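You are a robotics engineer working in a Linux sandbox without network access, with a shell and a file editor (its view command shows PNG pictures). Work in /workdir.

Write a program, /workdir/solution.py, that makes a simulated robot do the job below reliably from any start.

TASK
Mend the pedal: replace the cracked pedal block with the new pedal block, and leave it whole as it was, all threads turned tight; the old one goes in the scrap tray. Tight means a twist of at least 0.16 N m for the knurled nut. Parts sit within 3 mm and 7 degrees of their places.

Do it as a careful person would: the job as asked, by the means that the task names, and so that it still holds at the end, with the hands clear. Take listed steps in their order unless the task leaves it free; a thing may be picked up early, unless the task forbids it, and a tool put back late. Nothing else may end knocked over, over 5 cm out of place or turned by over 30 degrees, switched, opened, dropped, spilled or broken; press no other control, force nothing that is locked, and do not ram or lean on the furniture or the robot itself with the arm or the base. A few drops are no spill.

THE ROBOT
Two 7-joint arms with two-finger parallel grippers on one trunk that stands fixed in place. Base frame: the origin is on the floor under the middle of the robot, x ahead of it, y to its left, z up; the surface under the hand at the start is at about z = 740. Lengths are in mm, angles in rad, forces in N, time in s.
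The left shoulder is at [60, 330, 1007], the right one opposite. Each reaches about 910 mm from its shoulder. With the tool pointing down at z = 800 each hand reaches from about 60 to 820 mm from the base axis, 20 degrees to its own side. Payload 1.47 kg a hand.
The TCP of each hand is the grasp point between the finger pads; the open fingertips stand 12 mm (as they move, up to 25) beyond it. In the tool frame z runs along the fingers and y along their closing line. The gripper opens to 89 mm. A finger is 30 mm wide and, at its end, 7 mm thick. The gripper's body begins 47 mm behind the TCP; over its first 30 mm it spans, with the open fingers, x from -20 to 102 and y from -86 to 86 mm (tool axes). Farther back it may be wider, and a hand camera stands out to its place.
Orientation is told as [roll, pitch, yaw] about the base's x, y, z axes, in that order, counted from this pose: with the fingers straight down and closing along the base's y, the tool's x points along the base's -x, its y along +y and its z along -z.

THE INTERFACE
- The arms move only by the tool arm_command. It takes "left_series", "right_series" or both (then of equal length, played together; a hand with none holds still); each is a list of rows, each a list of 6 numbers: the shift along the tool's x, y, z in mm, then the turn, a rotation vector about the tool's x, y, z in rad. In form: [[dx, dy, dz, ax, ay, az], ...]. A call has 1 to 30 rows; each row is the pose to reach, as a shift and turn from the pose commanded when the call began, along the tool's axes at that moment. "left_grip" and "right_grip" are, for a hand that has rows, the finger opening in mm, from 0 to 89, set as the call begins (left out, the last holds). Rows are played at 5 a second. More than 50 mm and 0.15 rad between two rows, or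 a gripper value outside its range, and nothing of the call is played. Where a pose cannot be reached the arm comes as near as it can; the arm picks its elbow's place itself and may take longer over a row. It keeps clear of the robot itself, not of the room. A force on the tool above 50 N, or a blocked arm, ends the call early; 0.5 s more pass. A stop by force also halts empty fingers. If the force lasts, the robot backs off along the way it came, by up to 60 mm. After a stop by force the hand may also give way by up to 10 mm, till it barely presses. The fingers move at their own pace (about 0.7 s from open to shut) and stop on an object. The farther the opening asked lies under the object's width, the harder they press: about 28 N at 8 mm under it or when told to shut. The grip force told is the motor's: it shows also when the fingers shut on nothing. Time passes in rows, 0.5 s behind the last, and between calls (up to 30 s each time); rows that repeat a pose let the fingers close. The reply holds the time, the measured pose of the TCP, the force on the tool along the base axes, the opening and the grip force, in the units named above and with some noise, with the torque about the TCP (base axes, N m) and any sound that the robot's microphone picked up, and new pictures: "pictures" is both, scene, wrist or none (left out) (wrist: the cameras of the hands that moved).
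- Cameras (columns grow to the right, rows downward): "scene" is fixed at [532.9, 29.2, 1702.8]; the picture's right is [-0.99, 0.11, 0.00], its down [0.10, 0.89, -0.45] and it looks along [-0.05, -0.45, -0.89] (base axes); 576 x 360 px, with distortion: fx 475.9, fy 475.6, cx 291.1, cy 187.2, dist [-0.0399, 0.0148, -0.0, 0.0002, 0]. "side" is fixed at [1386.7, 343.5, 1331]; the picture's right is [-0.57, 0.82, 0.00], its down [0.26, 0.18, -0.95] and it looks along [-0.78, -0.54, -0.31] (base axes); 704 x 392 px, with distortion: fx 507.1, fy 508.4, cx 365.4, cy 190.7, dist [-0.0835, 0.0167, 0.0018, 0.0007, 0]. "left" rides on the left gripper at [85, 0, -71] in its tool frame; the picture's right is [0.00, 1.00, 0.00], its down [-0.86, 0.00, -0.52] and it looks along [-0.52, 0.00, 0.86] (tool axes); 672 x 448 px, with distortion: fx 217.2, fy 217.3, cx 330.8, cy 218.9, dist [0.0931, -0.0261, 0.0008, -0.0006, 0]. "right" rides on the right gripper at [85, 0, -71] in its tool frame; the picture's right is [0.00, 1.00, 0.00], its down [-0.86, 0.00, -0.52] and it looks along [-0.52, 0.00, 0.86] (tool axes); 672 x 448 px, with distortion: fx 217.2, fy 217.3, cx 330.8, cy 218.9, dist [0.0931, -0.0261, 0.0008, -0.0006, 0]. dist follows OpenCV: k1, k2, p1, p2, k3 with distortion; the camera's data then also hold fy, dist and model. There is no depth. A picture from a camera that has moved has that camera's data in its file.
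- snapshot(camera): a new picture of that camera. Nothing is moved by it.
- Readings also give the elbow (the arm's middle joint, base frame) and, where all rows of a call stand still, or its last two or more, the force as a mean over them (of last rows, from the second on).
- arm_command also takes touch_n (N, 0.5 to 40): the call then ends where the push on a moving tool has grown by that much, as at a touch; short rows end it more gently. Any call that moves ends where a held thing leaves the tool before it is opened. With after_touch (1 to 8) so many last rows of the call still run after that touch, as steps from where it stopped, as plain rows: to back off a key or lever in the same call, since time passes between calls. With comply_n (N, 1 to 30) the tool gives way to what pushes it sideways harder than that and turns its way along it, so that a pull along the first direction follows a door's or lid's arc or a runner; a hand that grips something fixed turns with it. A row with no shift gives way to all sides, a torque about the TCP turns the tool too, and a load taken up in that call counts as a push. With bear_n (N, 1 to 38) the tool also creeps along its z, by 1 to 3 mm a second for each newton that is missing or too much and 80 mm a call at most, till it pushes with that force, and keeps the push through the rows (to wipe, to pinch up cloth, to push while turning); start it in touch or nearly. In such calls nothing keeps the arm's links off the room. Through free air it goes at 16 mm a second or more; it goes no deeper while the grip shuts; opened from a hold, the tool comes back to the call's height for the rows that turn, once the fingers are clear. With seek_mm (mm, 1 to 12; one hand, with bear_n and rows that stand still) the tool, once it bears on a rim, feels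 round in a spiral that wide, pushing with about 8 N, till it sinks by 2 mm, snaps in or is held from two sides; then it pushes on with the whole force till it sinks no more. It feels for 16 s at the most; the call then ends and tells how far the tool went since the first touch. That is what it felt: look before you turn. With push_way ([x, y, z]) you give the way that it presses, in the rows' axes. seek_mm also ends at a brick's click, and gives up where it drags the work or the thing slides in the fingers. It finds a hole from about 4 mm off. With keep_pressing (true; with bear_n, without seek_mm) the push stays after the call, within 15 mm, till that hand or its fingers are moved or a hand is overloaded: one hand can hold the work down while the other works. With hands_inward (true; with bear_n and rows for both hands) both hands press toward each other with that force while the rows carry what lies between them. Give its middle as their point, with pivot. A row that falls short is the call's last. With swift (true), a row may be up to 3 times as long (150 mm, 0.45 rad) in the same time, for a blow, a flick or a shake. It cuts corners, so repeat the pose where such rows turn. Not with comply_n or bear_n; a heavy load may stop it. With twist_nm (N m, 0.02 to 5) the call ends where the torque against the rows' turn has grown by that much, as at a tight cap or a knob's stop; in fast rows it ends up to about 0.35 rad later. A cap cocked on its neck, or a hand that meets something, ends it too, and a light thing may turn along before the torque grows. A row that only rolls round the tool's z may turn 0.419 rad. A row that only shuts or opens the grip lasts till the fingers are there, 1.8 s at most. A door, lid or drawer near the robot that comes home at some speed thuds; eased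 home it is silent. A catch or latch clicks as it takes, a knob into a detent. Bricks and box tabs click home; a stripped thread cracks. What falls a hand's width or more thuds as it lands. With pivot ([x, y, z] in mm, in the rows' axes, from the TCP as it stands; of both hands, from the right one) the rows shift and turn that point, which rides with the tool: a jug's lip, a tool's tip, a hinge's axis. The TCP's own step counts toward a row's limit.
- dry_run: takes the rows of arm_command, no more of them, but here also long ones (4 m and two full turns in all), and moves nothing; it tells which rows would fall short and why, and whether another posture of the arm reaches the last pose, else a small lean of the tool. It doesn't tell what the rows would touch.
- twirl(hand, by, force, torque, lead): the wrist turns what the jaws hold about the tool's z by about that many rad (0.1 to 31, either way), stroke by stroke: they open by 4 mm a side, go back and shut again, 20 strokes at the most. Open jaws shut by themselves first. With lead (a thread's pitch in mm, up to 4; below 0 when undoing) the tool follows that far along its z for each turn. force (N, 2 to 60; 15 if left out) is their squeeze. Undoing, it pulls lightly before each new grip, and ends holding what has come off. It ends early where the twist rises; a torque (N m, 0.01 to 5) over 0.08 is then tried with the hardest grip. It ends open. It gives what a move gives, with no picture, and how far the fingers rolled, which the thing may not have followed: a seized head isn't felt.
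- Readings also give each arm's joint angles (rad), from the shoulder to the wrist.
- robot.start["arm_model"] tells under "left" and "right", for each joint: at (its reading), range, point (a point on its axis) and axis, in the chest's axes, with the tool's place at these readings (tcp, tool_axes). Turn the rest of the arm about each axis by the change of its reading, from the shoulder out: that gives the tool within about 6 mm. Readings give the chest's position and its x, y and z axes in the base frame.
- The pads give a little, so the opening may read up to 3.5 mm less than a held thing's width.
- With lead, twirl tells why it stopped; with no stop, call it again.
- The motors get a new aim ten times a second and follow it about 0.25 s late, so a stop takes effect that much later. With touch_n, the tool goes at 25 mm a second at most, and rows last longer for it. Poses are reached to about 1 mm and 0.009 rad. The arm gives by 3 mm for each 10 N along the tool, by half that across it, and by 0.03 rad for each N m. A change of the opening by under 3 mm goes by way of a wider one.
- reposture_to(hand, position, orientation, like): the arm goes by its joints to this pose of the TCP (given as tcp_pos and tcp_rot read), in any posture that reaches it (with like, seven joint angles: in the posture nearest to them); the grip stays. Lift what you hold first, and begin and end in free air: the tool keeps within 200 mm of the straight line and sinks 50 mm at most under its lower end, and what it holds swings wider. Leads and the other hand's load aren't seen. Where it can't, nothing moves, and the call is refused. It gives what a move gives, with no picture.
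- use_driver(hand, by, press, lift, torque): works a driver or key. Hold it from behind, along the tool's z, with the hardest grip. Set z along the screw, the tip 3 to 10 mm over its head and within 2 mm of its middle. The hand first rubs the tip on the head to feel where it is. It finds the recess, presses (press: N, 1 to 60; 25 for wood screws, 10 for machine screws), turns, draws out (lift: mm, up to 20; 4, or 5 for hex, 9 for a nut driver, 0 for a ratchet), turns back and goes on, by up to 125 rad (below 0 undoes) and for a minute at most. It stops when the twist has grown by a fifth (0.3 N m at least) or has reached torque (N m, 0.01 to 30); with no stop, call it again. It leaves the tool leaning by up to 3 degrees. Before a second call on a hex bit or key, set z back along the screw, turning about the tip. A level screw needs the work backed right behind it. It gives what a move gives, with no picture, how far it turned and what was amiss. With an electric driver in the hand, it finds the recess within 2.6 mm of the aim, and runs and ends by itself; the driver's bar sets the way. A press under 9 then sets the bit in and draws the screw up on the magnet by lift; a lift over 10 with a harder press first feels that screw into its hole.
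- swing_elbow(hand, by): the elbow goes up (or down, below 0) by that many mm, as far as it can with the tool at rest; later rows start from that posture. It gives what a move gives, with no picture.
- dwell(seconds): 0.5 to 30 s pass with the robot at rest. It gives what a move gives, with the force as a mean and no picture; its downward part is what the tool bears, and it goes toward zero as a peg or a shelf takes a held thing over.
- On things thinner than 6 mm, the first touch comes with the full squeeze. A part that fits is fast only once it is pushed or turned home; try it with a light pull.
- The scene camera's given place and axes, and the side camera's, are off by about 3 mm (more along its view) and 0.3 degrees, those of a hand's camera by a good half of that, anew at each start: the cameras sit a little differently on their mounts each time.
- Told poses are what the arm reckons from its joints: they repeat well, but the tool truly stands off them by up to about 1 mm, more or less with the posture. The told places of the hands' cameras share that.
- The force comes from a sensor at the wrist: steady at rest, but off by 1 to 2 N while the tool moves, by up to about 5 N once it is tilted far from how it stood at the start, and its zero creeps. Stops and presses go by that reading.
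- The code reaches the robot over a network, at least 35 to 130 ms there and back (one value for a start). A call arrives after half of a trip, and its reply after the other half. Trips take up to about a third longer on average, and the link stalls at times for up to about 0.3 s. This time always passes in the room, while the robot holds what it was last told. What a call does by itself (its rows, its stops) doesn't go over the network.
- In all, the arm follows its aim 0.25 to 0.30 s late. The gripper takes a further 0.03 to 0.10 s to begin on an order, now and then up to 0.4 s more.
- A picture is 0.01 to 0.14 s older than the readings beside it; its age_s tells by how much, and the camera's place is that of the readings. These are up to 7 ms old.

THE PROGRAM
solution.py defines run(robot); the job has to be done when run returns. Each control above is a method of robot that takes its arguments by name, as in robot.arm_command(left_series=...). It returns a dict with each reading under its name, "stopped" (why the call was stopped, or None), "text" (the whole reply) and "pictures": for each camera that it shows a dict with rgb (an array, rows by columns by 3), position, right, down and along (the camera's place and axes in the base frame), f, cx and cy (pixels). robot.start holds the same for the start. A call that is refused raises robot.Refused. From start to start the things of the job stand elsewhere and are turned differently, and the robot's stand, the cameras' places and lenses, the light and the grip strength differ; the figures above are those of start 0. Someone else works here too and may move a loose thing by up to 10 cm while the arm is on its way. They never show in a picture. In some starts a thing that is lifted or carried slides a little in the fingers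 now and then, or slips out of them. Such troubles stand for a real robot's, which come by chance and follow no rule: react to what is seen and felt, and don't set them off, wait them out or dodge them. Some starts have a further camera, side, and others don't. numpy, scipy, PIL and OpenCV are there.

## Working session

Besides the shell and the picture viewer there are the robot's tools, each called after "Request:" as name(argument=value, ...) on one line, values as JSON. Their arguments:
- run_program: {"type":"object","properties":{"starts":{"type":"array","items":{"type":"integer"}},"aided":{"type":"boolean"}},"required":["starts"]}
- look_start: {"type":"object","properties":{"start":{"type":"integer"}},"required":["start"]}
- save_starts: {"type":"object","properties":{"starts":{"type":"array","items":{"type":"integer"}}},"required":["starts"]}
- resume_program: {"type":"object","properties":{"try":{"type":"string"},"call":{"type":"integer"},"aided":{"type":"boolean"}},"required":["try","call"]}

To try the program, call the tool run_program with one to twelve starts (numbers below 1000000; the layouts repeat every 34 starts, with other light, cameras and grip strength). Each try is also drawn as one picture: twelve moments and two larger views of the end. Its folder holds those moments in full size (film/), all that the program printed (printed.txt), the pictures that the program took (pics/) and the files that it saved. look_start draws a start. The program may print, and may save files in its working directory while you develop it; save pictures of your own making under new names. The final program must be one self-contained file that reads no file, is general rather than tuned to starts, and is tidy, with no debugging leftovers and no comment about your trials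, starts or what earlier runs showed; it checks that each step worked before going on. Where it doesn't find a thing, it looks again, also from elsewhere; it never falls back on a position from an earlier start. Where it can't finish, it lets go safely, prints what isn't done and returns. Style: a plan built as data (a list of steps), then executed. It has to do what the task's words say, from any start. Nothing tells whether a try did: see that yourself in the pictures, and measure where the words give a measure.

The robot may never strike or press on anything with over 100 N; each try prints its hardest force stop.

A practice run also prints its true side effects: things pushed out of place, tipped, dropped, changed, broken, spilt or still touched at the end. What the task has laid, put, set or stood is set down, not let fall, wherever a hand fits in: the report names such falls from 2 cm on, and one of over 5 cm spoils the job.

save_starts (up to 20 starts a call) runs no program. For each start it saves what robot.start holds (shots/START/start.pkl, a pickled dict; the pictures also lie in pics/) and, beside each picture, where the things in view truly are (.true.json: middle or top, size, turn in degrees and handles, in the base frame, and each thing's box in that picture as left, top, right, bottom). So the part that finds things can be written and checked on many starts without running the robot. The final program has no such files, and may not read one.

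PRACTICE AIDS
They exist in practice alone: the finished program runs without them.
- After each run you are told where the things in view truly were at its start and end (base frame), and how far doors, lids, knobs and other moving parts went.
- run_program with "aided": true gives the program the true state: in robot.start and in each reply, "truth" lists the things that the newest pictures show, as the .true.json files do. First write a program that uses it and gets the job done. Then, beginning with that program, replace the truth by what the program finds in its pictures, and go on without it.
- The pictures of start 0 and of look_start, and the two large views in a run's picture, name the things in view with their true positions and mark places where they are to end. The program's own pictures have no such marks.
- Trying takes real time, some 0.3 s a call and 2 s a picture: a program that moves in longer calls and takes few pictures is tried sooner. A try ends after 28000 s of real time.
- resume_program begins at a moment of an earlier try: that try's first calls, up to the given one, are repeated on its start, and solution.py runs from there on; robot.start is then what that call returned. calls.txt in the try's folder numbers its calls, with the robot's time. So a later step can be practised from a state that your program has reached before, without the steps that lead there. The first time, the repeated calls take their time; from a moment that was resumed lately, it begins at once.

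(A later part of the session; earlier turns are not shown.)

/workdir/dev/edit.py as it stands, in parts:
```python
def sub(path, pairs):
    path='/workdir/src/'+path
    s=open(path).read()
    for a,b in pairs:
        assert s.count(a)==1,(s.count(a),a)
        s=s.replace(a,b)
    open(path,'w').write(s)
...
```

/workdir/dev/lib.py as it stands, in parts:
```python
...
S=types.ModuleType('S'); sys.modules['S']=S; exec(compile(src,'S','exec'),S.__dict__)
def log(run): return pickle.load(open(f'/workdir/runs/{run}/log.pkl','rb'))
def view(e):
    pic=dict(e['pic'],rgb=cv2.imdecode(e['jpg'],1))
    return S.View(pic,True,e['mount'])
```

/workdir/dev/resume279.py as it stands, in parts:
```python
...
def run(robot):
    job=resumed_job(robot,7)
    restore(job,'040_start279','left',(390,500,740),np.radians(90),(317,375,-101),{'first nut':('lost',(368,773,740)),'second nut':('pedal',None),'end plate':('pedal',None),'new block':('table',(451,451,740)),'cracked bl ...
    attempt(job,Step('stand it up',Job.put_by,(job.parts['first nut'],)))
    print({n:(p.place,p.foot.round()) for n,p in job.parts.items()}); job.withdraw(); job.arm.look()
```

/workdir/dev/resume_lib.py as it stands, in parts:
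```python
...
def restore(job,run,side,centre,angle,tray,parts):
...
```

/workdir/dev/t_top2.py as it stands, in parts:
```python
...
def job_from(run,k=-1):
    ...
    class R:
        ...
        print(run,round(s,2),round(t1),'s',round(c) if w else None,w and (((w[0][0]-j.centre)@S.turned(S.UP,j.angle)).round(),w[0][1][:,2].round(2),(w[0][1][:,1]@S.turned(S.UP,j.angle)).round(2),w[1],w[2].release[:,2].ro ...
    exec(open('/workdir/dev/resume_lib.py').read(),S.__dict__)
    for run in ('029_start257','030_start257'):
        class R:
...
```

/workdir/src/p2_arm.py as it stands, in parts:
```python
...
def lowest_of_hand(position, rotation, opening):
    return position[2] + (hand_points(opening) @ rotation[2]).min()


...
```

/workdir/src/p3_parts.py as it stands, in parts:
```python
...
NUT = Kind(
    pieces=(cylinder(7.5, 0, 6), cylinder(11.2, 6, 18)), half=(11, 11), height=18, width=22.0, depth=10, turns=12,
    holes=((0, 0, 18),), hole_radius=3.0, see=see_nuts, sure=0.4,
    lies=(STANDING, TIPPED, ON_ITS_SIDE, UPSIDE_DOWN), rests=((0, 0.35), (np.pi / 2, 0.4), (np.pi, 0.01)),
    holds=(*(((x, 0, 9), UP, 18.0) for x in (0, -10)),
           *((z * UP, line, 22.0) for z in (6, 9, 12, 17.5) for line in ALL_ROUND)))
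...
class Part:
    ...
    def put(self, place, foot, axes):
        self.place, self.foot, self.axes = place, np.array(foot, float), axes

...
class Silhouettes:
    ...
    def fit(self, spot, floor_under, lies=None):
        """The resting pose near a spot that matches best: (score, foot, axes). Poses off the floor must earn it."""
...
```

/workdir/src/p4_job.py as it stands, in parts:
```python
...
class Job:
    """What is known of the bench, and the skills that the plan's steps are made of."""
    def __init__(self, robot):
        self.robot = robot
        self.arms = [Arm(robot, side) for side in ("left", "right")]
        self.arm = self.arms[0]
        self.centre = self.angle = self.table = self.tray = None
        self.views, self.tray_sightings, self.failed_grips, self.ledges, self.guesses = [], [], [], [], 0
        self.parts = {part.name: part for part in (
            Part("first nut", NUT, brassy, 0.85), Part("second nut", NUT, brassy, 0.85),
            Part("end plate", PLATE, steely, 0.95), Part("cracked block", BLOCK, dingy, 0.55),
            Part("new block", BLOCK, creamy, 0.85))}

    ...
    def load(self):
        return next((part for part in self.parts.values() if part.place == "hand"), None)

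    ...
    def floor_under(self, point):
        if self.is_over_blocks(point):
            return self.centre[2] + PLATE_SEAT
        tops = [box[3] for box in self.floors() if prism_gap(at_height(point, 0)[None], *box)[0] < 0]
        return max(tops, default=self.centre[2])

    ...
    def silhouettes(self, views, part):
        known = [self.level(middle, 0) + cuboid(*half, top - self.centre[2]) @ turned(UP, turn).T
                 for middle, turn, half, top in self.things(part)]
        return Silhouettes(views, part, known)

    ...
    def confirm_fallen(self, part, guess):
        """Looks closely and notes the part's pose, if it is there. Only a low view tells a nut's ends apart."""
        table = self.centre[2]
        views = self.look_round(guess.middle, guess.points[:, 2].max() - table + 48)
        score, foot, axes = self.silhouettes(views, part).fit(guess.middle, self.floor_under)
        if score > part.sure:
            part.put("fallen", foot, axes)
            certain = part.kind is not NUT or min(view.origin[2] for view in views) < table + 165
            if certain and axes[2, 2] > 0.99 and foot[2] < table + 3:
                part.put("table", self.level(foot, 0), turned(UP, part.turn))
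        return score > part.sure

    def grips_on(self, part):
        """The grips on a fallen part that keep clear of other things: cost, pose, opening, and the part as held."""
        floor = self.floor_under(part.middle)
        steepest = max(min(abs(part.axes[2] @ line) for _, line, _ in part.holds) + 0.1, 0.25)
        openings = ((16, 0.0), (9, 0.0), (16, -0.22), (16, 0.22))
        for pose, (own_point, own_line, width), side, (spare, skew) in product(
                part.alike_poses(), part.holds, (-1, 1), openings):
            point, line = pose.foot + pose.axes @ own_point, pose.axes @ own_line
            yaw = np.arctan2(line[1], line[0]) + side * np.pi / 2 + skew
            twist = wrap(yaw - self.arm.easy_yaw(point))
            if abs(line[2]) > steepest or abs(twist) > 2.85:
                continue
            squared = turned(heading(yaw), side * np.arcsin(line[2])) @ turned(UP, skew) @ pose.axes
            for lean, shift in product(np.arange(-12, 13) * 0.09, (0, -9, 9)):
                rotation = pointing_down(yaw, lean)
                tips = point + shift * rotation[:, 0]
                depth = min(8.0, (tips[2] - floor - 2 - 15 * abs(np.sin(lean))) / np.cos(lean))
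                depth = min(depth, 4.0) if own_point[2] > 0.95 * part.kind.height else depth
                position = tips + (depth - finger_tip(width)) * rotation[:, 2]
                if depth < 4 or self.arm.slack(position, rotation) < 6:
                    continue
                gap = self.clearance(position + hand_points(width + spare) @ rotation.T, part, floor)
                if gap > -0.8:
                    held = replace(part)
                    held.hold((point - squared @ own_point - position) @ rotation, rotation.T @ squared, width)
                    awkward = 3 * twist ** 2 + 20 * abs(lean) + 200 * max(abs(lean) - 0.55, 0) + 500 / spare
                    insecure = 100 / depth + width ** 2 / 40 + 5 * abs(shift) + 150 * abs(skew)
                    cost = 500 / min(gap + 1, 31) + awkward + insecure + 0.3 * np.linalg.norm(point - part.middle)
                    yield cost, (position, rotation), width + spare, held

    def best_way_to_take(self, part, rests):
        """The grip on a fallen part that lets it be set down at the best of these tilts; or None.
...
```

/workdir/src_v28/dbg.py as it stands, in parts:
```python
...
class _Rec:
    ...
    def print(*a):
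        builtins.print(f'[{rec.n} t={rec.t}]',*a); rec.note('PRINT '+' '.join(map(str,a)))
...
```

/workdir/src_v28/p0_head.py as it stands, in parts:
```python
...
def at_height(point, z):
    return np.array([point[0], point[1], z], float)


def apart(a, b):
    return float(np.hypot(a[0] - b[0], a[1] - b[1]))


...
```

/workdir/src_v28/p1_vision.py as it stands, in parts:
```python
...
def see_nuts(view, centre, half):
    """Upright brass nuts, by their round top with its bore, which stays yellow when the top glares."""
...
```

View /tmp/cup.png

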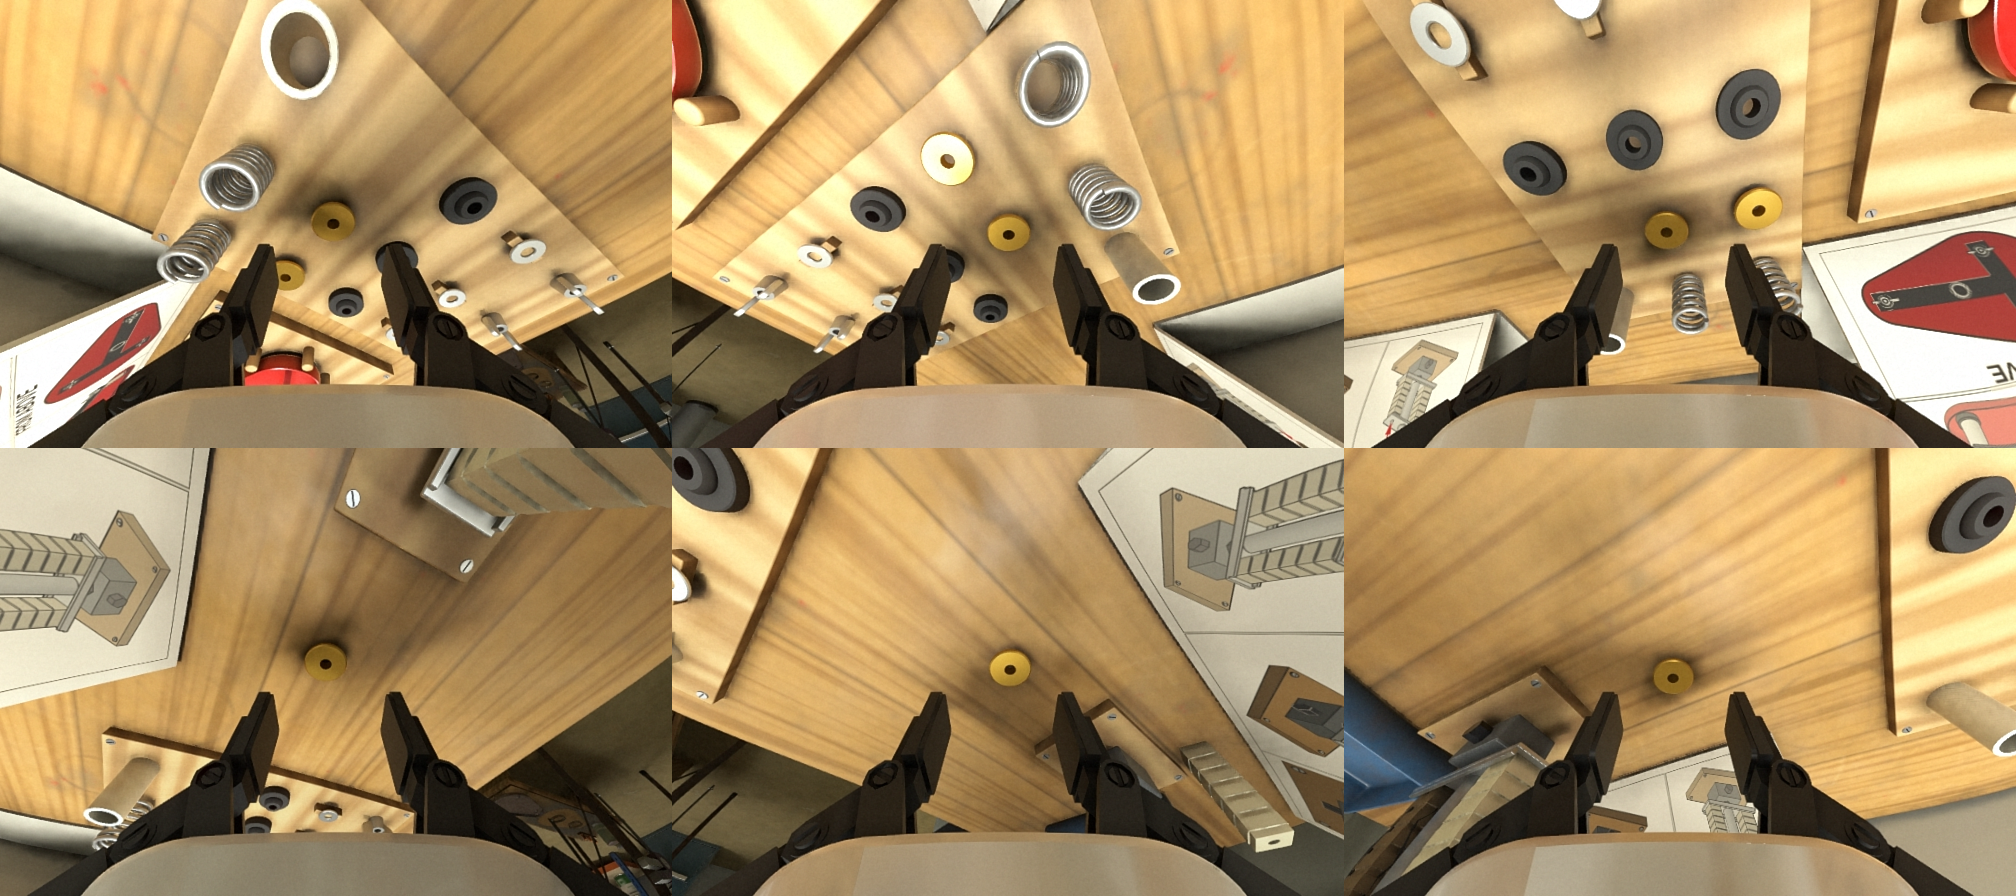

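```bash
cd /workdir && cat dev/lib.py | head -30; cat > dev/t_cup.py <<'E'
from t_top2 import *
import glob,os,sys,json
# neighbours in each layout
for lay in range(34):
    things={}
    for f in glob.glob(f'/workdir/shots/{lay}/pics/*.true.json'):
        d=json.load(open(f))
        for t in (d if isinstance(d,list) else d.get('things',d)):
            if 'centre' in t: things[(t['name'],tuple(t['centre']))]=t
    c=[t for t in things.values() if t['name']=='pedal barrel']
    if not c: print(lay,'no barrel'); continue
    c=np.array(c[0]['centre'])
    o=sorted((round(S.apart(t['centre'],c)),t['name']) for t in things.values() if not any(k in t['name'] for k in ('pedal','knurled','scrap','leaflet')))
    print(lay,c[:2],o[:9])
E
cd dev && python t_cup.py
```

```text
import pickle,cv2,numpy as np,sys
sys.path.insert(0,'/workdir')
import importlib.util
import glob
src=''.join(open(f).read() for f in sorted(glob.glob('/workdir/src/p?_*.py')))
import types
S=types.ModuleType('S'); sys.modules['S']=S; exec(compile(src,'S','exec'),S.__dict__)
def log(run): return pickle.load(open(f'/workdir/runs/{run}/log.pkl','rb'))
def view(e):
    pic=dict(e['pic'],rgb=cv2.imdecode(e['jpg'],1))
    return S.View(pic,True,e['mount'])
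0 [ 500. -440.] []
1 [629.  78.] []
2 [440. 450.] []
3 [559.  78.] [(326, 'saddle washer'), (346, 'saddle wing nut')]
4 [629.   7.] []
5 [559.  78.] []
6 [559.  78.] []
7 [390. 500.] []
8 [440. 500.] []
9 [594.  42.] []
10 [540. 500.] []
11 [559.  78.] [(346, 'saddle wing nut')]
12 [ 450. -390.] []
13 [665. -28.] []
14 [629.   7.] []
15 [490. 550.] []
16 [629.  78.] []
17 [559.  78.] [(318, 'rubber pad'), (326, 'saddle washer'), (346, 'saddle wing nut'), (389, 'saddle washer'), (405, 'saddle wing nut')]
18 [594. 113.] []
19 [629.   7.] []
20 [559.  78.] []
21 [629.  78.] []
22 [490. 550.] []
23 [665.  42.] []
24 [594.  42.] []
25 [559. 148.] []
26 [594.  42.] []
27 [540. 500.] []
28 [559.  78.] []
29 [559.  78.] []
30 [559.  78.] []
31 [629.   7.] []
32 [559.  78.] []
33 [594.  42.] []
```

```bash
cd /workdir && cat > dev/t_cup2.py <<'E'
from t_top2 import *
import glob,os,sys
runs=[os.path.basename(r) for r in sorted(glob.glob('/workdir/runs/0[234]*_start*')) if os.path.exists(r+'/log.pkl') and any('FOUND' in l and 'nut' in l for l in open(r+'/printed.txt'))]
for run in runs[int(sys.argv[1])::int(sys.argv[2])]:
    try: L=log(run)
    except Exception: continue
    done=[]
    for k in range(len(L)-2):
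        if all('confirm_fallen' in e['tag'] for e in L[k:k+3]) and (k==0 or 'confirm_fallen' not in L[k-1]['tag']):
            e=L[k+2]
            name=[n for n in ('first nut','second nut') if e['parts'][n][0] in ('lost','fallen')]
            if not name: continue
            spot=np.mean([x['p'] for x in L[k:k+3]],0)
            if any(S.apart(spot,d)<5 for d in done): continue
            done.append(spot)
            T=[t for x in L[k:k+3] for t in x['truth'] if 'knurled' in t['name'] and t['centre'][2]<800 and S.apart(t['centre'],spot)<30]
            try: j,_=job_from(run,k+2)
            except Exception as ex: continue
            part=j.parts[name[0]]; sil=j.silhouettes([view(x) for x in L[k:k+3]],part)
            s,f,a=sil.fit(S.at_height(T[0]['centre'] if T else spot,750),j.floor_under)
            print(run,k,'NUT tilt %d'%T[0]['tilt'] if T else 'other','score %.2f'%s,'fit tilt %.0f'%np.degrees(np.arccos(a[2,2])),'from pedal %.0f'%S.apart(spot,j.centre),'h %.0f'%(L[k]['p'][2]-740),flush=True)
E
nproc; cd dev && (for i in 0 1 2 3; do OMP_NUM_THREADS=1 timeout 400 python t_cup2.py $i 4 > /tmp/cup$i.txt 2>&1 & done; wait); cat /tmp/cup?.txt | sort -k3,3 -k7,7n | cut -c1-120
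```

```text
2
035_start47 77 NUT tilt 0 score 0.55 fit tilt 90 from pedal 54 h 186
036_start9 94 NUT tilt 0 score 0.57 fit tilt 180 from pedal 157 h 109
035_start5 75 NUT tilt 49 score 0.68 fit tilt 93 from pedal 47 h 187
036_start9 11 NUT tilt 90 score 0.78 fit tilt 90 from pedal 61 h 186
035_start31 11 NUT tilt 90 score 0.85 fit tilt 90 from pedal 80 h 188
035_start1 129 NUT tilt 0 score 0.93 fit tilt 0 from pedal 61 h 189
032_start1 11 NUT tilt 90 score 1.01 fit tilt 90 from pedal 117 h 116
036_start1 11 NUT tilt 90 score 1.01 fit tilt 90 from pedal 55 h 186
036_start0 11 NUT tilt 90 score 1.05 fit tilt 90 from pedal 72 h 187
035_start23 57 NUT tilt 0 score 1.11 fit tilt 0 from pedal 81 h 187
035_start10 57 NUT tilt 90 score 1.13 fit tilt 90 from pedal 76 h 187
036_start31 164 NUT tilt 180 score 1.14 fit tilt 0 from pedal 67 h 187
036_start5 11 NUT tilt 49 score 1.16 fit tilt 49 from pedal 86 h 119
035_start1 57 NUT tilt 90 score 1.17 fit tilt 90 from pedal 76 h 143
036_start2 11 NUT tilt 0 score 1.17 fit tilt 0 from pedal 80 h 172
036_start9 74 NUT tilt 90 score 1.17 fit tilt 90 from pedal 76 h 185
035_start3 28 NUT tilt 0 score 1.20 fit tilt 0 from pedal 69 h 186
036_start31 75 NUT tilt 180 score 1.20 fit tilt 0 from pedal 62 h 186
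036_start31 66 NUT tilt 180 score 1.21 fit tilt 180 from pedal 60 h 187
032_start0 22 NUT tilt 180 score 1.24 fit tilt 180 from pedal 64 h 186
036_start23 28 NUT tilt 90 score 1.31 fit tilt 90 from pedal 142 h 74
035_start9 57 NUT tilt 90 score 1.33 fit tilt 90 from pedal 56 h 185
036_start31 84 NUT tilt 180 score 1.35 fit tilt 180 from pedal 55 h 188
025_start230 10 NUT tilt 90 score 1.43 fit tilt 90 from pedal 79 h 160
035_start2 27 NUT tilt 90 score 1.44 fit tilt 90 from pedal 205 h 71
035_start0 28 NUT tilt 90 score 1.45 fit tilt 90 from pedal 83 h 115
036_start23 35 NUT tilt 0 score 1.48 fit tilt 0 from pedal 147 h 100
032_start4 11 NUT tilt 90 score 1.50 fit tilt 90 from pedal 101 h 146
035_start18 28 NUT tilt 0 score 1.52 fit tilt 0 from pedal 55 h 186
035_start0 11 NUT tilt 90 score 1.54 fit tilt 90 from pedal 91 h 185
036_start18 11 NUT tilt 90 score 1.54 fit tilt 90 from pedal 69 h 185
025_start230 17 NUT tilt 90 score 1.57 fit tilt 90 from pedal 131 h 70
032_start4 22 NUT tilt 54 score 1.58 fit tilt 61 from pedal 104 h 162
035_start47 57 NUT tilt 0 score 1.60 fit tilt 0 from pedal 78 h 113
025_start230 3 NUT tilt 90 score 1.61 fit tilt 90 from pedal 207 h 130
036_start18 57 NUT tilt 90 score 1.61 fit tilt 90 from pedal 91 h 160
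035_start9 11 NUT tilt 90 score 1.63 fit tilt 90 from pedal 69 h 186
035_start5 24 NUT tilt 90 score 1.64 fit tilt 90 from pedal 122 h 71
036_start31 11 NUT tilt 90 score 1.64 fit tilt 90 from pedal 70 h 187
036_start47 45 NUT tilt 90 score 1.64 fit tilt 90 from pedal 78 h 117
036_start5 46 NUT tilt 90 score 1.65 fit tilt 90 from pedal 165 h 71
042_start279 16 NUT tilt 90 score 1.65 fit tilt 90 from pedal 155 h 71
042_start279 3 NUT tilt 90 score 1.66 fit tilt 90 from pedal 274 h 70
032_start10 43 NUT tilt 90 score 1.67 fit tilt 90 from pedal 110 h 71
035_start10 11 NUT tilt 90 score 1.67 fit tilt 90 from pedal 90 h 161
035_start47 11 NUT tilt 0 score 1.68 fit tilt 0 from pedal 81 h 142
036_start2 41 NUT tilt 90 score 1.68 fit tilt 90 from pedal 110 h 72
036_start4 64 NUT tilt 154 score 1.68 fit tilt 156 from pedal 86 h 147
035_start1 11 NUT tilt 90 score 1.69 fit tilt 90 from pedal 86 h 146
036_start47 28 NUT tilt 90 score 1.69 fit tilt 90 from pedal 103 h 102
036_start5 37 NUT tilt 90 score 1.69 fit tilt 90 from pedal 103 h 116
035_start3 11 NUT tilt 90 score 1.70 fit tilt 90 from pedal 81 h 145
035_start4 48 NUT tilt 90 score 1.70 fit tilt 90 from pedal 189 h 71
036_start3 11 NUT tilt 90 score 1.70 fit tilt 90 from pedal 88 h 130
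032_start1 18 NUT tilt 90 score 1.71 fit tilt 90 from pedal 153 h 101
035_start2 44 NUT tilt 90 score 1.71 fit tilt 90 from pedal 84 h 161
035_start4 35 NUT tilt 90 score 1.71 fit tilt 90 from pedal 113 h 117
036_start1 57 NUT tilt 151 score 1.71 fit tilt 161 from pedal 101 h 131
036_start3 35 NUT tilt 90 score 1.71 fit tilt 90 from pedal 92 h 186
041_start279 3 NUT tilt 90 score 1.71 fit tilt 90 from pedal 274 h 70
032_start23 18 NUT tilt 90 score 1.72 fit tilt 90 from pedal 211 h 70
036_start23 42 NUT tilt 0 score 1.72 fit tilt 0 from pedal 217 h 66
036_start3 18 NUT tilt 90 score 1.72 fit tilt 90 from pedal 153 h 101
032_start9 23 NUT tilt 90 score 1.74 fit tilt 90 from pedal 109 h 128
036_start9 87 NUT tilt 90 score 1.74 fit tilt 90 from pedal 176 h 70
025_start230 24 NUT tilt 0 score 1.75 fit tilt 0 from pedal 167 h 96
035_start2 11 NUT tilt 180 score 1.75 fit tilt 180 from pedal 99 h 97
036_start23 18 NUT tilt 0 score 1.75 fit tilt 0 from pedal 153 h 65
036_start47 18 NUT tilt 90 score 1.75 fit tilt 90 from pedal 137 h 72
032_start3 29 NUT tilt 0 score 1.76 fit tilt 0 from pedal 198 h 66
032_start9 30 NUT tilt 90 score 1.77 fit tilt 90 from pedal 145 h 99
035_start4 18 NUT tilt 90 score 1.77 fit tilt 90 from pedal 150 h 101
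036_start0 89 NUT tilt 90 score 1.77 fit tilt 90 from pedal 116 h 100
036_start5 27 NUT tilt 180 score 1.77 fit tilt 180 from pedal 124 h 66
036_start0 57 NUT tilt 180 score 1.78 fit tilt 180 from pedal 99 h 171
036_start9 81 NUT tilt 90 score 1.78 fit tilt 90 from pedal 144 h 100
035_start4 11 NUT tilt 180 score 1.79 fit tilt 180 from pedal 95 h 142
035_start4 41 NUT tilt 90 score 1.79 fit tilt 90 from pedal 237 h 71
032_start23 11 NUT tilt 180 score 1.80 fit tilt 180 from pedal 153 h 65
032_start23 36 NUT tilt 0 score 1.80 fit tilt 0 from pedal 196 h 66
035_start3 47 NUT tilt 0 score 1.80 fit tilt 0 from pedal 212 h 80
035_start5 11 NUT tilt 180 score 1.80 fit tilt 180 from pedal 99 h 112
036_start3 25 NUT tilt 0 score 1.80 fit tilt 0 from pedal 141 h 66
036_start5 53 NUT tilt 0 score 1.80 fit tilt 0 from pedal 124 h 70
032_start2 14 NUT tilt 90 score 1.81 fit tilt 90 from pedal 212 h 72
035_start31 57 NUT tilt 180 score 1.81 fit tilt 0 from pedal 84 h 156
032_start0 12 NUT tilt 0 score 1.82 fit tilt 0 from pedal 139 h 69
036_start10 44 NUT tilt 0 score 1.83 fit tilt 0 from pedal 237 h 66
036_start31 57 NUT tilt 0 score 1.83 fit tilt 0 from pedal 74 h 186
032_start10 11 NUT tilt 0 score 1.84 fit tilt 0 from pedal 73 h 187
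032_start23 25 NUT tilt 0 score 1.84 fit tilt 0 from pedal 136 h 65
035_start2 20 NUT tilt 180 score 1.84 fit tilt 180 from pedal 153 h 67
035_start5 17 NUT tilt 180 score 1.84 fit tilt 180 from pedal 125 h 66
036_start23 11 NUT tilt 0 score 1.84 fit tilt 0 from pedal 98 h 95
035_start2 34 NUT tilt 0 score 1.85 fit tilt 0 from pedal 135 h 112
035_start23 11 NUT tilt 180 score 1.85 fit tilt 180 from pedal 89 h 124
036_start10 18 NUT tilt 0 score 1.85 fit tilt 0 from pedal 228 h 67
032_start1 36 NUT tilt 0 score 1.86 fit tilt 0 from pedal 128 h 66
032_start3 12 NUT tilt 0 score 1.86 fit tilt 0 from pedal 135 h 111
036_start18 66 NUT tilt 0 score 1.86 fit tilt 0 from pedal 89 h 140
032_start10 26 NUT tilt 0 score 1.87 fit tilt 0 from pedal 228 h 66
035_start0 38 NUT tilt 0 score 1.87 fit tilt 0 from pedal 103 h 111
036_start3 42 NUT tilt 0 score 1.87 fit tilt 0 from pedal 140 h 112
032_start9 41 NUT tilt 0 score 1.88 fit tilt 0 from pedal 161 h 110
035_start18 35 NUT tilt 0 score 1.88 fit tilt 0 from pedal 221 h 65
035_start3 18 NUT tilt 0 score 1.88 fit tilt 0 from pedal 137 h 111
032_start1 25 NUT tilt 0 score 1.89 fit tilt 0 from pedal 146 h 112
032_start10 50 NUT tilt 0 score 1.89 fit tilt 0 from pedal 135 h 112
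032_start9 11 NUT tilt 180 score 1.89 fit tilt 180 from pedal 204 h 65
035_start18 11 NUT tilt 0 score 1.89 fit tilt 0 from pedal 79 h 186
035_start5 31 NUT tilt 0 score 1.89 fit tilt 0 from pedal 136 h 97
036_start2 28 NUT tilt 180 score 1.90 fit tilt 180 from pedal 109 h 112
036_start47 11 NUT tilt 180 score 1.90 fit tilt 180 from pedal 85 h 111
036_start5 18 NUT tilt 0 score 1.90 fit tilt 0 from pedal 130 h 66
036_start9 100 NUT tilt 0 score 1.90 fit tilt 0 from pedal 244 h 65
032_start10 36 NUT tilt 180 score 1.91 fit tilt 180 from pedal 85 h 142
035_start18 18 NUT tilt 0 score 1.91 fit tilt 0 from pedal 152 h 112
035_start4 25 NUT tilt 0 score 1.91 fit tilt 0 from pedal 146 h 112
036_start47 70 NUT tilt 0 score 1.91 fit tilt 0 from pedal 172 h 66
035_start47 67 NUT tilt 0 score 1.92 fit tilt 0 from pedal 104 h 99
036_start10 28 NUT tilt 0 score 1.92 fit tilt 0 from pedal 69 h 187
036_start2 18 NUT tilt 0 score 1.92 fit tilt 0 from pedal 210 h 67
036_start2 34 NUT tilt 180 score 1.92 fit tilt 180 from pedal 184 h 68
032_start4 43 NUT tilt 0 score 1.93 fit tilt 0 from pedal 147 h 112
035_start4 55 NUT tilt 0 score 1.93 fit tilt 0 from pedal 201 h 66
036_start0 96 NUT tilt 0 score 1.93 fit tilt 0 from pedal 126 h 111
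032_start10 19 NUT tilt 0 score 1.94 fit tilt 0 from pedal 111 h 112
032_start2 21 NUT tilt 0 score 1.94 fit tilt 0 from pedal 135 h 112
036_start2 48 NUT tilt 0 score 1.94 fit tilt 0 from pedal 135 h 112
035_start0 18 NUT tilt 0 score 1.95 fit tilt 0 from pedal 127 h 110
036_start10 11 NUT tilt 0 score 1.95 fit tilt 0 from pedal 79 h 142
036_start47 35 NUT tilt 0 score 1.96 fit tilt 0 from pedal 113 h 111
032_start0 52 other score 0.22 fit tilt 180 from pedal 98 h 186
032_start4 53 other score 0.30 fit tilt 90 from pedal 171 h 64
032_start4 60 other score 0.10 fit tilt 49 from pedal 179 h 73
032_start9 119 other score 0.20 fit tilt 49 from pedal 139 h 71
032_start9 143 other score 0.25 fit tilt 90 from pedal 59 h 186
032_start9 155 other score 0.07 fit tilt 90 from pedal 262 h 101
032_start9 170 other score 0.04 fit tilt 90 from pedal 320 h 102
032_start9 200 other score 0.07 fit tilt 90 from pedal 58 h 185
032_start9 218 other score 0.13 fit tilt 90 from pedal 315 h 70
032_start9 233 other score 0.01 fit tilt 90 from pedal 244 h 75
032_start9 239 other score 0.18 fit tilt 90 from pedal 146 h 71
032_start9 51 other score 0.25 fit tilt 90 from pedal 168 h 74
032_start9 58 other score 0.19 fit tilt 49 from pedal 137 h 62
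032_start9 65 other score 0.04 fit tilt 90 from pedal 107 h 87
032_start9 71 other score 0.21 fit tilt 90 from pedal 57 h 185
032_start9 89 other score 0.01 fit tilt 90 from pedal 243 h 75
032_start9 98 other score 0.05 fit tilt 90 from pedal 200 h 72
035_start1 103 other score 0.30 fit tilt 90 from pedal 76 h 188
035_start1 110 other score 0.12 fit tilt 90 from pedal 89 h 132
035_start10 103 other score 0.07 fit tilt 49 from pedal 97 h 106
035_start10 110 other score 0.15 fit tilt 49 from pedal 177 h 64
035_start10 117 other score 0.13 fit tilt 90 from pedal 128 h 118
035_start10 123 other score 0.31 fit tilt 90 from pedal 153 h 118
035_start10 129 other score 0.29 fit tilt 90 from pedal 129 h 118
035_start10 143 other score 0.30 fit tilt 90 from pedal 189 h 73
035_start10 150 other score 0.23 fit tilt 90 from pedal 100 h 120
035_start10 160 other score 0.19 fit tilt 49 from pedal 107 h 72
035_start10 167 other score 0.13 fit tilt 90 from pedal 111 h 121
035_start2 90 other score 0.39 fit tilt 49 from pedal 76 h 187
035_start2 97 other score 0.07 fit tilt 90 from pedal 85 h 121
035_start23 103 other score 0.33 fit tilt 90 from pedal 70 h 187
035_start23 110 other score 0.10 fit tilt 49 from pedal 99 h 116
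035_start23 116 other score 0.19 fit tilt 90 from pedal 182 h 76
035_start23 129 other score 0.18 fit tilt 90 from pedal 73 h 185
035_start23 136 other score 0.19 fit tilt 180 from pedal 158 h 72
035_start23 143 other score 0.07 fit tilt 49 from pedal 158 h 119
035_start3 35 other score -0.01 fit tilt 90 from pedal 130 h 66
035_start31 103 other score 0.16 fit tilt 90 from pedal 85 h 189
035_start31 146 other score 0.00 fit tilt 90 from pedal 61 h 186
035_start31 152 other score 0.35 fit tilt 49 from pedal 71 h 148
035_start31 180 other score 0.33 fit tilt 90 from pedal 86 h 118
035_start31 187 other score 0.05 fit tilt 90 from pedal 122 h 121
035_start47 143 other score 0.26 fit tilt 90 from pedal 81 h 165
035_start47 177 other score 0.00 fit tilt 90 from pedal 61 h 186
035_start47 89 other score 0.01 fit tilt 90 from pedal 143 h 83
035_start9 103 other score 0.11 fit tilt 49 from pedal 75 h 134
035_start9 110 other score 0.11 fit tilt 90 from pedal 133 h 62
035_start9 117 other score 0.37 fit tilt 49 from pedal 106 h 116
035_start9 123 other score 0.32 fit tilt 49 from pedal 114 h 71
035_start9 135 other score 0.36 fit tilt 90 from pedal 100 h 116
035_start9 152 other score 0.25 fit tilt 90 from pedal 95 h 104
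035_start9 159 other score 0.03 fit tilt 90 from pedal 187 h 119
036_start0 106 other score 0.17 fit tilt 90 from pedal 68 h 108
036_start0 113 other score 0.41 fit tilt 90 from pedal 83 h 102
036_start0 133 other score 0.09 fit tilt 49 from pedal 225 h 73
036_start0 149 other score 0.13 fit tilt 90 from pedal 104 h 102
036_start0 156 other score 0.03 fit tilt 90 from pedal 142 h 119
036_start0 82 other score 1.89 fit tilt 180 from pedal 131 h 66
036_start1 103 other score 0.17 fit tilt 49 from pedal 92 h 150
036_start1 110 other score 0.19 fit tilt 90 from pedal 198 h 64
036_start1 117 other score 0.14 fit tilt 90 from pedal 90 h 124
036_start1 129 other score 0.14 fit tilt 90 from pedal 75 h 186
036_start1 142 other score 0.11 fit tilt 90 from pedal 63 h 187
036_start1 151 other score 0.05 fit tilt 90 from pedal 166 h 76
036_start10 35 other score -0.01 fit tilt 90 from pedal 195 h 66
036_start18 101 other score 0.06 fit tilt 49 from pedal 158 h 63
036_start18 108 other score 0.23 fit tilt 90 from pedal 66 h 185
036_start18 121 other score 0.37 fit tilt 49 from pedal 97 h 162
036_start18 128 other score 0.02 fit tilt 90 from pedal 153 h 120
036_start18 94 other score 0.08 fit tilt 49 from pedal 77 h 134
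036_start31 104 other score 0.32 fit tilt 90 from pedal 105 h 109
036_start31 116 other score 0.08 fit tilt 90 from pedal 196 h 68
036_start31 142 other score 0.26 fit tilt 90 from pedal 161 h 64
036_start31 152 other score 0.08 fit tilt 49 from pedal 117 h 73
036_start4 110 other score 0.24 fit tilt 90 from pedal 93 h 168
036_start4 117 other score 0.01 fit tilt 90 from pedal 101 h 102
036_start4 130 other score 0.32 fit tilt 90 from pedal 86 h 133
036_start4 137 other score 0.01 fit tilt 90 from pedal 117 h 120
042_start279 22 other score 0.92 fit tilt 43 from pedal 391 h 74
042_start279 35 other score 0.93 fit tilt 90 from pedal 148 h 74
042_start279 49 other score 0.88 fit tilt 84 from pedal 177 h 74
042_start279 55 other score 0.92 fit tilt 90 from pedal 182 h 74
```

```bash
cd /workdir && sed -n 231,243p src/p1_vision.py && cat > dev/t_cup3.py <<'E'
from t_top2 import *
for run in ('042_start279','041_start279'):
    L=log(run)
    for k,e in enumerate(L[:31]):
        if e['p'][2]<900: continue
        v=view(e); f=S.see_nuts(v,S.at_height(v.origin,758),300)
        print(run,k,e['p'].round(),[(p[:2].round().tolist(),round(s,2)) for p,_,s in f if s>0.3])
E
cd dev && python t_cup3.py; python - <<'E'
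import json,glob,numpy as np
o=[]
for lay in range(34):
    T={}
    for f in glob.glob(f'/workdir/shots/{lay}/pics/*.true.json'):
        d=json.load(open(f))
        for t in (d if isinstance(d,list) else d.get('things',d)):
            if 'centre' in t: T[(t['name'],tuple(t['centre']))]=t
    c=[np.array(t['centre']) for t in T.values() if t['name']=='pedal barrel'][0]
    o.append([round(np.hypot(*(np.array(t['centre'])-c)[:2])) for t in T.values() if (t['name']=='pedal block' and t['centre'][2]<800) or t['name']=='scrap tray'])
print(o)
E
```

```text
def see_nuts(view, centre, half):
    """Upright brass nuts, by their round top with its bore, which stays yellow when the top glares."""
    found = []
    for bore in holes(view, centre, half, 3.0):
        core, inner, outer = (view.sample(circle(bore, radius)) for radius in (1.0, 8.5, 13.5))
        glares = np.median(inner[:, LIGHT]) > 0.1 and np.median(core[:, YELLOW]) > 0.4
        if glares or is_brass(inner).mean() > 0.8:
            found.append((bore, 0.0, np.minimum(unlike(inner, outer), 0.8).mean()))
    return found


042_start279 0 [368. 772. 959.] []
042_start279 1 [368. 773. 960.] []
042_start279 2 [368. 773. 960.] []
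042_start279 6 [376. 776. 961.] []
042_start279 7 [377. 776. 961.] []
042_start279 8 [376. 776. 960.] []
042_start279 12 [389. 657. 938.] []
042_start279 13 [385. 649. 960.] []
042_start279 14 [386. 650. 959.] [([622.0, 535.0], np.float64(0.51))]
042_start279 15 [385. 650. 960.] []
042_start279 19 [362. 664. 959.] []
042_start279 20 [363. 665. 960.] [([637.0, 524.0], np.float64(0.54))]
042_start279 21 [362. 664. 960.] []
042_start279 25 [437. 872. 960.] []
042_start279 26 [437. 872. 960.] []
042_start279 27 [436. 872. 960.] []
041_start279 0 [368. 772. 959.] []
041_start279 1 [368. 772. 960.] []
041_start279 2 [368. 773. 960.] []
041_start279 6 [376. 776. 960.] []
041_start279 7 [377. 776. 961.] []
041_start279 8 [377. 775. 960.] []
041_start279 12 [376. 776. 961.] []
041_start279 13 [376. 776. 960.] []
041_start279 14 [376. 776. 960.] []
041_start279 18 [ 355.  482. 1060.] []
[[174, 169], [119, 127], [185, 165], [252, 183], [149, 178], [158, 191], [142, 208], [78, 145], [130, 202], [146, 175], [144, 175], [84, 188], [59, 179], [127, 141], [203, 187], [143, 220], [163, 156], [177, 158], [118, 176], [149, 187], [124, 154], [89, 153], [111, 201], [122, 100], [176, 158], [281, 175], [108, 203], [125, 180], [116, 164], [144, 179], [164, 140], [87, 177], [132, 188], [117, 195]]
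```

```bash
cd /workdir && python - <<'E'
import sys; sys.path.insert(0,'dev')
from edit import sub
sub('p4_job.py',[
('''        """Looks closely and notes the part's pose, if it is there. Only a low view tells a nut's ends apart."""
''','''        """Looks closely and notes the part's pose, if it is there. Only a low view tells a nut's ends apart.

        Far from the pedal a nut must match better, since brass parts that belong elsewhere look much like it.
        """
'''),
("""        if score > part.sure:
            part.put("fallen", foot, axes)
            certain =""","""        found = score > part.sure + 0.35 * (part.kind is NUT and apart(foot, self.centre) > 300)
        if found:
            part.put("fallen", foot, axes)
            certain ="""),
("""        return score > part.sure

""","""        return found

""")])
E
cat > dev/t_hold.py <<'E'
from t_top2 import *
import glob,os,sys,dataclasses
cases=[l.split() for f in glob.glob('/tmp/cup?.txt') for l in open(f) if ' NUT tilt 90' in l]
cases=[c for c in sorted(cases) if int(c[-3])<112]
for c in cases[int(sys.argv[1])::2]:
    run,k=c[0],int(c[1]); j,L=job_from(run,k+2); e=L[k+2]
    part=j.parts[[n for n in ('first nut','second nut') if e['parts'][n][0] in ('lost','fallen')][0]]
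    spot=np.mean([x['p'] for x in L[k:k+3]],0)
    T=[t for x in L[k:k+3] for t in x['truth'] if 'knurled' in t['name'] and t['centre'][2]<800 and S.apart(t['centre'],spot)<30]
    s,f,a=j.silhouettes([view(x) for x in L[k:k+3]],part).fit(S.at_height(T[0]['centre'],750),j.floor_under); part.put('fallen',f,a)
    def d(w):
        if w is None: return None
        (p,R),o,h=w
        return 'w%.0f open%.0f lean%.2f low%.1f'%(h.width,o,np.arccos(-R[2,2]),S.lowest_of_hand(p,R,o)-j.floor_under(part.middle))
    new=d(j.best_way_to_take(part,S.NUT.rests)); full=S.NUT.holds
    object.__setattr__(S.NUT,'holds',full[:1]+full[2:]); old=d(j.best_way_to_take(part,S.NUT.rests)); object.__setattr__(S.NUT,'holds',full)
    print(run,k,'same' if old==new else 'CHANGED',old,'->',new if old!=new else '',flush=True)
E
cd dev && (for i in 0 1; do OMP_NUM_THREADS=1 timeout 400 python t_hold.py $i > /tmp/hold$i.txt 2>&1 & done; wait); cat /tmp/hold?.txt
```

```text
025_start230 10 CHANGED w18 open27 lean0.09 low2.0 -> w18 open34 lean0.54 low6.6
032_start4 11 same None -> 
035_start0 11 same w22 open38 lean0.36 low2.2 -> 
035_start1 11 same w22 open31 lean0.09 low5.9 -> 
035_start10 11 same None -> 
035_start2 44 CHANGED None -> w18 open34 lean0.09 low12.7
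035_start31 11 same None -> 
035_start9 57 same None -> 
036_start1 11 same None -> 
036_start18 57 same w22 open31 lean0.90 low4.0 -> 
036_start3 11 CHANGED w18 open27 lean0.09 low2.7 -> w18 open34 lean0.09 low12.7
036_start31 11 same None -> 
036_start47 45 CHANGED w22 open31 lean0.27 low5.7 -> w18 open34 lean0.27 low7.1
036_start9 11 CHANGED None -> w18 open34 lean0.72 low2.0
032_start10 43 same w22 open38 lean0.18 low2.0 -> 
032_start9 23 CHANGED w18 open34 lean0.00 low3.2 -> w18 open34 lean0.00 low13.2
035_start0 28 same w22 open38 lean0.54 low4.7 -> 
035_start1 57 same w22 open31 lean0.00 low7.2 -> 
035_start10 57 CHANGED w22 open38 lean0.09 low2.0 -> w18 open27 lean0.54 low6.6
035_start3 11 same w22 open38 lean0.36 low2.2 -> 
035_start9 11 same None -> 
036_start0 11 same w22 open38 lean0.81 low2.0 -> 
036_start18 11 same None -> 
036_start2 41 same w22 open38 lean0.18 low2.0 -> 
036_start3 35 same w22 open38 lean0.18 low4.6 -> 
036_start47 28 same w22 open38 lean0.09 low5.1 -> 
036_start5 37 same w22 open38 lean0.36 low2.0 -> 
036_start9 74 CHANGED w18 open34 lean0.99 low2.0 -> w18 open34 lean0.63 low5.9
```

```bash
cd /workdir && for c in "025_start230 10" "036_start3 11" "036_start47 45" "032_start9 23" "035_start10 57" "036_start9 74"; do set -- $c; echo "== $c"; awk -v k="PIC$(( $2 + 2 )) " 'index($0," "k){on=1} on{print; n++} n>16{exit}' runs/$1/trace.txt | grep -E "shut_on|PRINT|STOP" | sed 's/ r=\[[^]]*\]//; s/ q7=[-0-9.]*//; s/STOP.*/STOP/' | cut -c1-190; done
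```

```text
== 025_start230 10
PRINT FOUND second nut fallen tilt 90 ('knurled', 90, [0, 1, 0])
70 t=515.9 put_by.take_fallen.shut_on.grip {'left_grip': 0.0} rows=1 p=[513.8, 74.1, 770.9] F=[0.6, -0.4, 0.3] w=18.1 gf=22.3
== 036_start3 11
PRINT FOUND first nut fallen tilt 90 ('knurled', 90, [-1, -1, 1])
PRINT WAY lean 0.09 open 27 rel 0.09
94 t=196.7 take_off_nut.put_by.take_fallen.shut_on.grip {'left_grip': 0.0} rows=1 p=[637.8, 51.1, 770.6] F=[0.6, 0.6, 2.7] w=17.9 gf=20.8
101 t=211.4 take_off_nut.put_by.set_aside.set_down.feel_down {'touch_n': 3.0} rows=13 p=[677.2, 166.4, 770.7] F=[-0.2, -0.1, 0.1] w=17.9 gf=21.0 STOP
== 036_start47 45
PRINT FOUND second nut fallen tilt 90 ('knurled', 90, [-1, -2, 1])
PRINT WAY lean 0.63 open 38 rel 0.90
317 t=671.7 take_off_nut.put_by.take_fallen.feel_down {'touch_n': 5.0} rows=13 p=[585.6, 14.0, 785.3] F=[0.1, -0.2, 0.8] w=38.3 gf=0.3 STOP
PRINT take off the second nut: the fingers don't get down round the second nut
== 032_start9 23
PRINT FOUND first nut fallen tilt 90 ('knurled', 90, [-2, -1, 0])
174 t=338.0 take_off_nut.put_by.take_fallen.shut_on.grip {'left_grip': 0.0} rows=1 p=[697.3, 44.8, 767.9] F=[-0.2, 0.2, 0.1] w=18.1 gf=27.7
181 t=353.3 take_off_nut.put_by.set_aside.set_down.feel_down {'touch_n': 3.0} rows=10 p=[717.8, 135.4, 767.7] F=[0.1, 0.0, 0.6] w=18.1 gf=27.7 STOP
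== 035_start10 57
PRINT FOUND second nut fallen tilt 90 ('knurled', 90, [0, -2, 1])
PRINT WAY lean 0.81 open 38 rel 0.76
331 t=629.1 take_off_nut.put_by.take_fallen.feel_down {'touch_n': 7.0} rows=24 p=[478.7, 475.4, 857.2] F=[-1.1, -0.5, 1.0] w=38.0 gf=0.1 STOP
PRINT take off the second nut: the fingers don't get down round the second nut
== 036_start9 74
PRINT FOUND second nut fallen tilt 90 ('knurled', 90, [-2, -1, 0])
PRINT WAY lean 0.18 open 34 rel 0.18
315 t=717.1 take_off_nut.put_by.take_fallen.shut_on.grip {'left_grip': 0.0} rows=1 p=[510.6, 56.3, 768.9] F=[-0.4, 0.2, 0.2] w=18.1 gf=28.0
322 t=732.0 take_off_nut.put_by.set_aside.set_down.feel_down {'touch_n': 3.0} rows=13 p=[718.0, 138.3, 768.8] F=[0.2, -0.2, 0.2] w=18.1 gf=28.1 STOP
```

```bash
cd /workdir && python - <<'E'
import sys; sys.path.insert(0,'dev')
from edit import sub
sub('p4_job.py',[
("""                    insecure = 100 / depth + width ** 2 / 40 + 5 * abs(shift) + 150 * abs(skew)
""","""                    by_rim = part.kind is NUT and own_point[0] < 0
                    insecure = 100 / depth + width ** 2 / 40 + 5 * abs(shift) + 150 * abs(skew) + 400 * by_rim
""")])
E
cat > dev/t_ledge.py <<'E'
from t_top2 import *
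exec(open('/workdir/dev/resume_lib.py').read(),S.__dict__)
class R:
    start=pickle.load(open('/workdir/shots/7/start.pkl','rb')); Refused=Exception
j=S.Job(R()); S.restore(j,'040_start279','left',(390,500,740),np.radians(90),(317,375,-101),{'first nut':('lost',(368,773,740)),'second nut':('pedal',None),'end plate':('pedal',None),'new block':('table',(451,451,740)),'cracked block':('pedal',None)})
L=log('042_start279'); part=j.parts['first nut']
for k,spot in ((3,(368,773,750)),(22,(443,882,750))):
    j.look_round=lambda *a:[view(e) for e in L[k:k+3]]
    g=S.replace(part,foot=np.array(spot,float),axes=S.ON_ITS_SIDE); print(spot,'taken for the nut:',j.confirm_fallen(part,g))
for n in range(4):
    (p,Rr),o,h=j.best_way_to_take(part,S.NUT.rests); low=S.lowest_of_hand(p,Rr,o)-740
    print(n,'w',h.width,'lean %.2f low %.1f'%(np.arccos(-Rr[2,2]),low))
    if low>8.3: break
    j.failed_grips.append((p,Rr)); j.ledges.append(748.3)
E
cd dev && python t_ledge.py; (for i in 0 1; do OMP_NUM_THREADS=1 timeout 400 python t_hold.py $i > /tmp/hold$i.txt 2>&1 & done; wait); grep -h CHANGED /tmp/hold?.txt; cd .. && ./build.sh final && python dev/lint.py; diff final_v28.py solution.py
```

```text
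(368, 773, 750) taken for the nut: True
(443, 882, 750) taken for the nut: False
0 w 22.0 lean 0.36 low 2.2
1 w 22.0 lean 0.18 low 2.0
2 w 18.0 lean 0.00 low 13.2
035_start2 44 CHANGED None -> w18 open34 lean0.09 low12.7
036_start9 11 CHANGED None -> w18 open34 lean0.72 low2.0
1851 ../solution.py
unused in pedal_candidates score
484a485,488
> def lowest_of_hand(position, rotation, opening):
>     return position[2] + (hand_points(opening) @ rotation[2]).min()
> 
> 
670c674,675
<     holds=((9 * UP, UP, 18.0), *((z * UP, line, 22.0) for z in (6, 9, 12, 17.5) for line in ALL_ROUND)))
---
>     holds=(*(((x, 0, 9), UP, 18.0) for x in (0, -10)),
>            *((z * UP, line, 22.0) for z in (6, 9, 12, 17.5) for line in ALL_ROUND)))
893c898
<         self.views, self.tray_sightings, self.failed_grips, self.guesses = [], [], [], 0
---
>         self.views, self.tray_sightings, self.failed_grips, self.ledges, self.guesses = [], [], [], [], 0
1362c1367,1370
<         """Looks closely and notes the part's pose, if it is there. Only a low view tells a nut's ends apart."""
---
>         """Looks closely and notes the part's pose, if it is there. Only a low view tells a nut's ends apart.
> 
>         Far from the pedal a nut must match better, since brass parts that belong elsewhere look much like it.
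>         """
1366c1374,1375
<         if score > part.sure:
---
>         found = score > part.sure + 0.35 * (part.kind is NUT and apart(foot, self.centre) > 300)
>         if found:
1371c1380
<         return score > part.sure
---
>         return found
1399c1408,1409
<                     insecure = 100 / depth + width ** 2 / 40 + 5 * abs(shift) + 150 * abs(skew)
---
>                     by_rim = part.kind is NUT and own_point[0] < 0
>                     insecure = 100 / depth + width ** 2 / 40 + 5 * abs(shift) + 150 * abs(skew) + 400 * by_rim
1406c1416
<         Grips much like one that has just failed come last.
---
>         Grips much like one that has just failed come last, and so do those that reach under a ledge felt beside it.
1410a1421
>             cost += 700 * sum(lowest_of_hand(*pose, opening) < ledge for ledge in self.ledges)
1427a1439
>             self.ledges.append(lowest_of_hand(self.arm.position, rotation, opening))
1433c1445
<         self.failed_grips.clear()
---
>         self.failed_grips, self.ledges = [], []
```

```bash
cd /workdir && cp solution.py final_v29.py && rm -rf src_v29 && cp -r src src_v29 && sed -n 100,121p src/p1_vision.py && awk 'length>120' solution.py | wc -l
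```

```text
def pedal_candidates(views, centre, half, step):
    """Places and directions of two brass nuts with steel between them, best first, with their scores."""
    points = grid(at_height(centre, TABLE + NUT_TOP - 2), half, step)
    maps = []
    for view in views:
        layers = view.sample(points)
        light, yellow = layers[..., LIGHT], layers[..., YELLOW]
        bore = ring_mean(light, 5, 9, step) - ring_mean(light, 0, 3, step)
        brass = np.minimum(ring_mean(yellow, 3, 9, step), 0.45) + np.clip(bore, -0.1, 0.35)
        maps.append((brass, np.maximum(ring_mean(yellow, 0, 6, step), -0.45)))
    angles = np.radians(np.arange(0, 180, 5))
    scores = np.zeros((len(angles),) + points.shape[:2], np.float32)
    for score, angle in zip(scores, angles):
        along = heading(angle)
        for brass, tint in maps:
            nuts = np.minimum(shifted(brass, ROD_OFFSET * along, step), shifted(brass, -ROD_OFFSET * along, step))
            between = np.maximum.reduce([tint, shifted(tint, 10 * along, step), shifted(tint, -10 * along, step)])
            score += np.maximum(nuts - between - 0.15, 0) * (nuts > -0.15)
    best = scores.max(0)
    return [(at_height(points[cell], TABLE), angles[scores[:, cell[0], cell[1]].argmax()], float(best[cell]))
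            for cell in peaks(best, 60 / step, 3, 0.15)]

0
```

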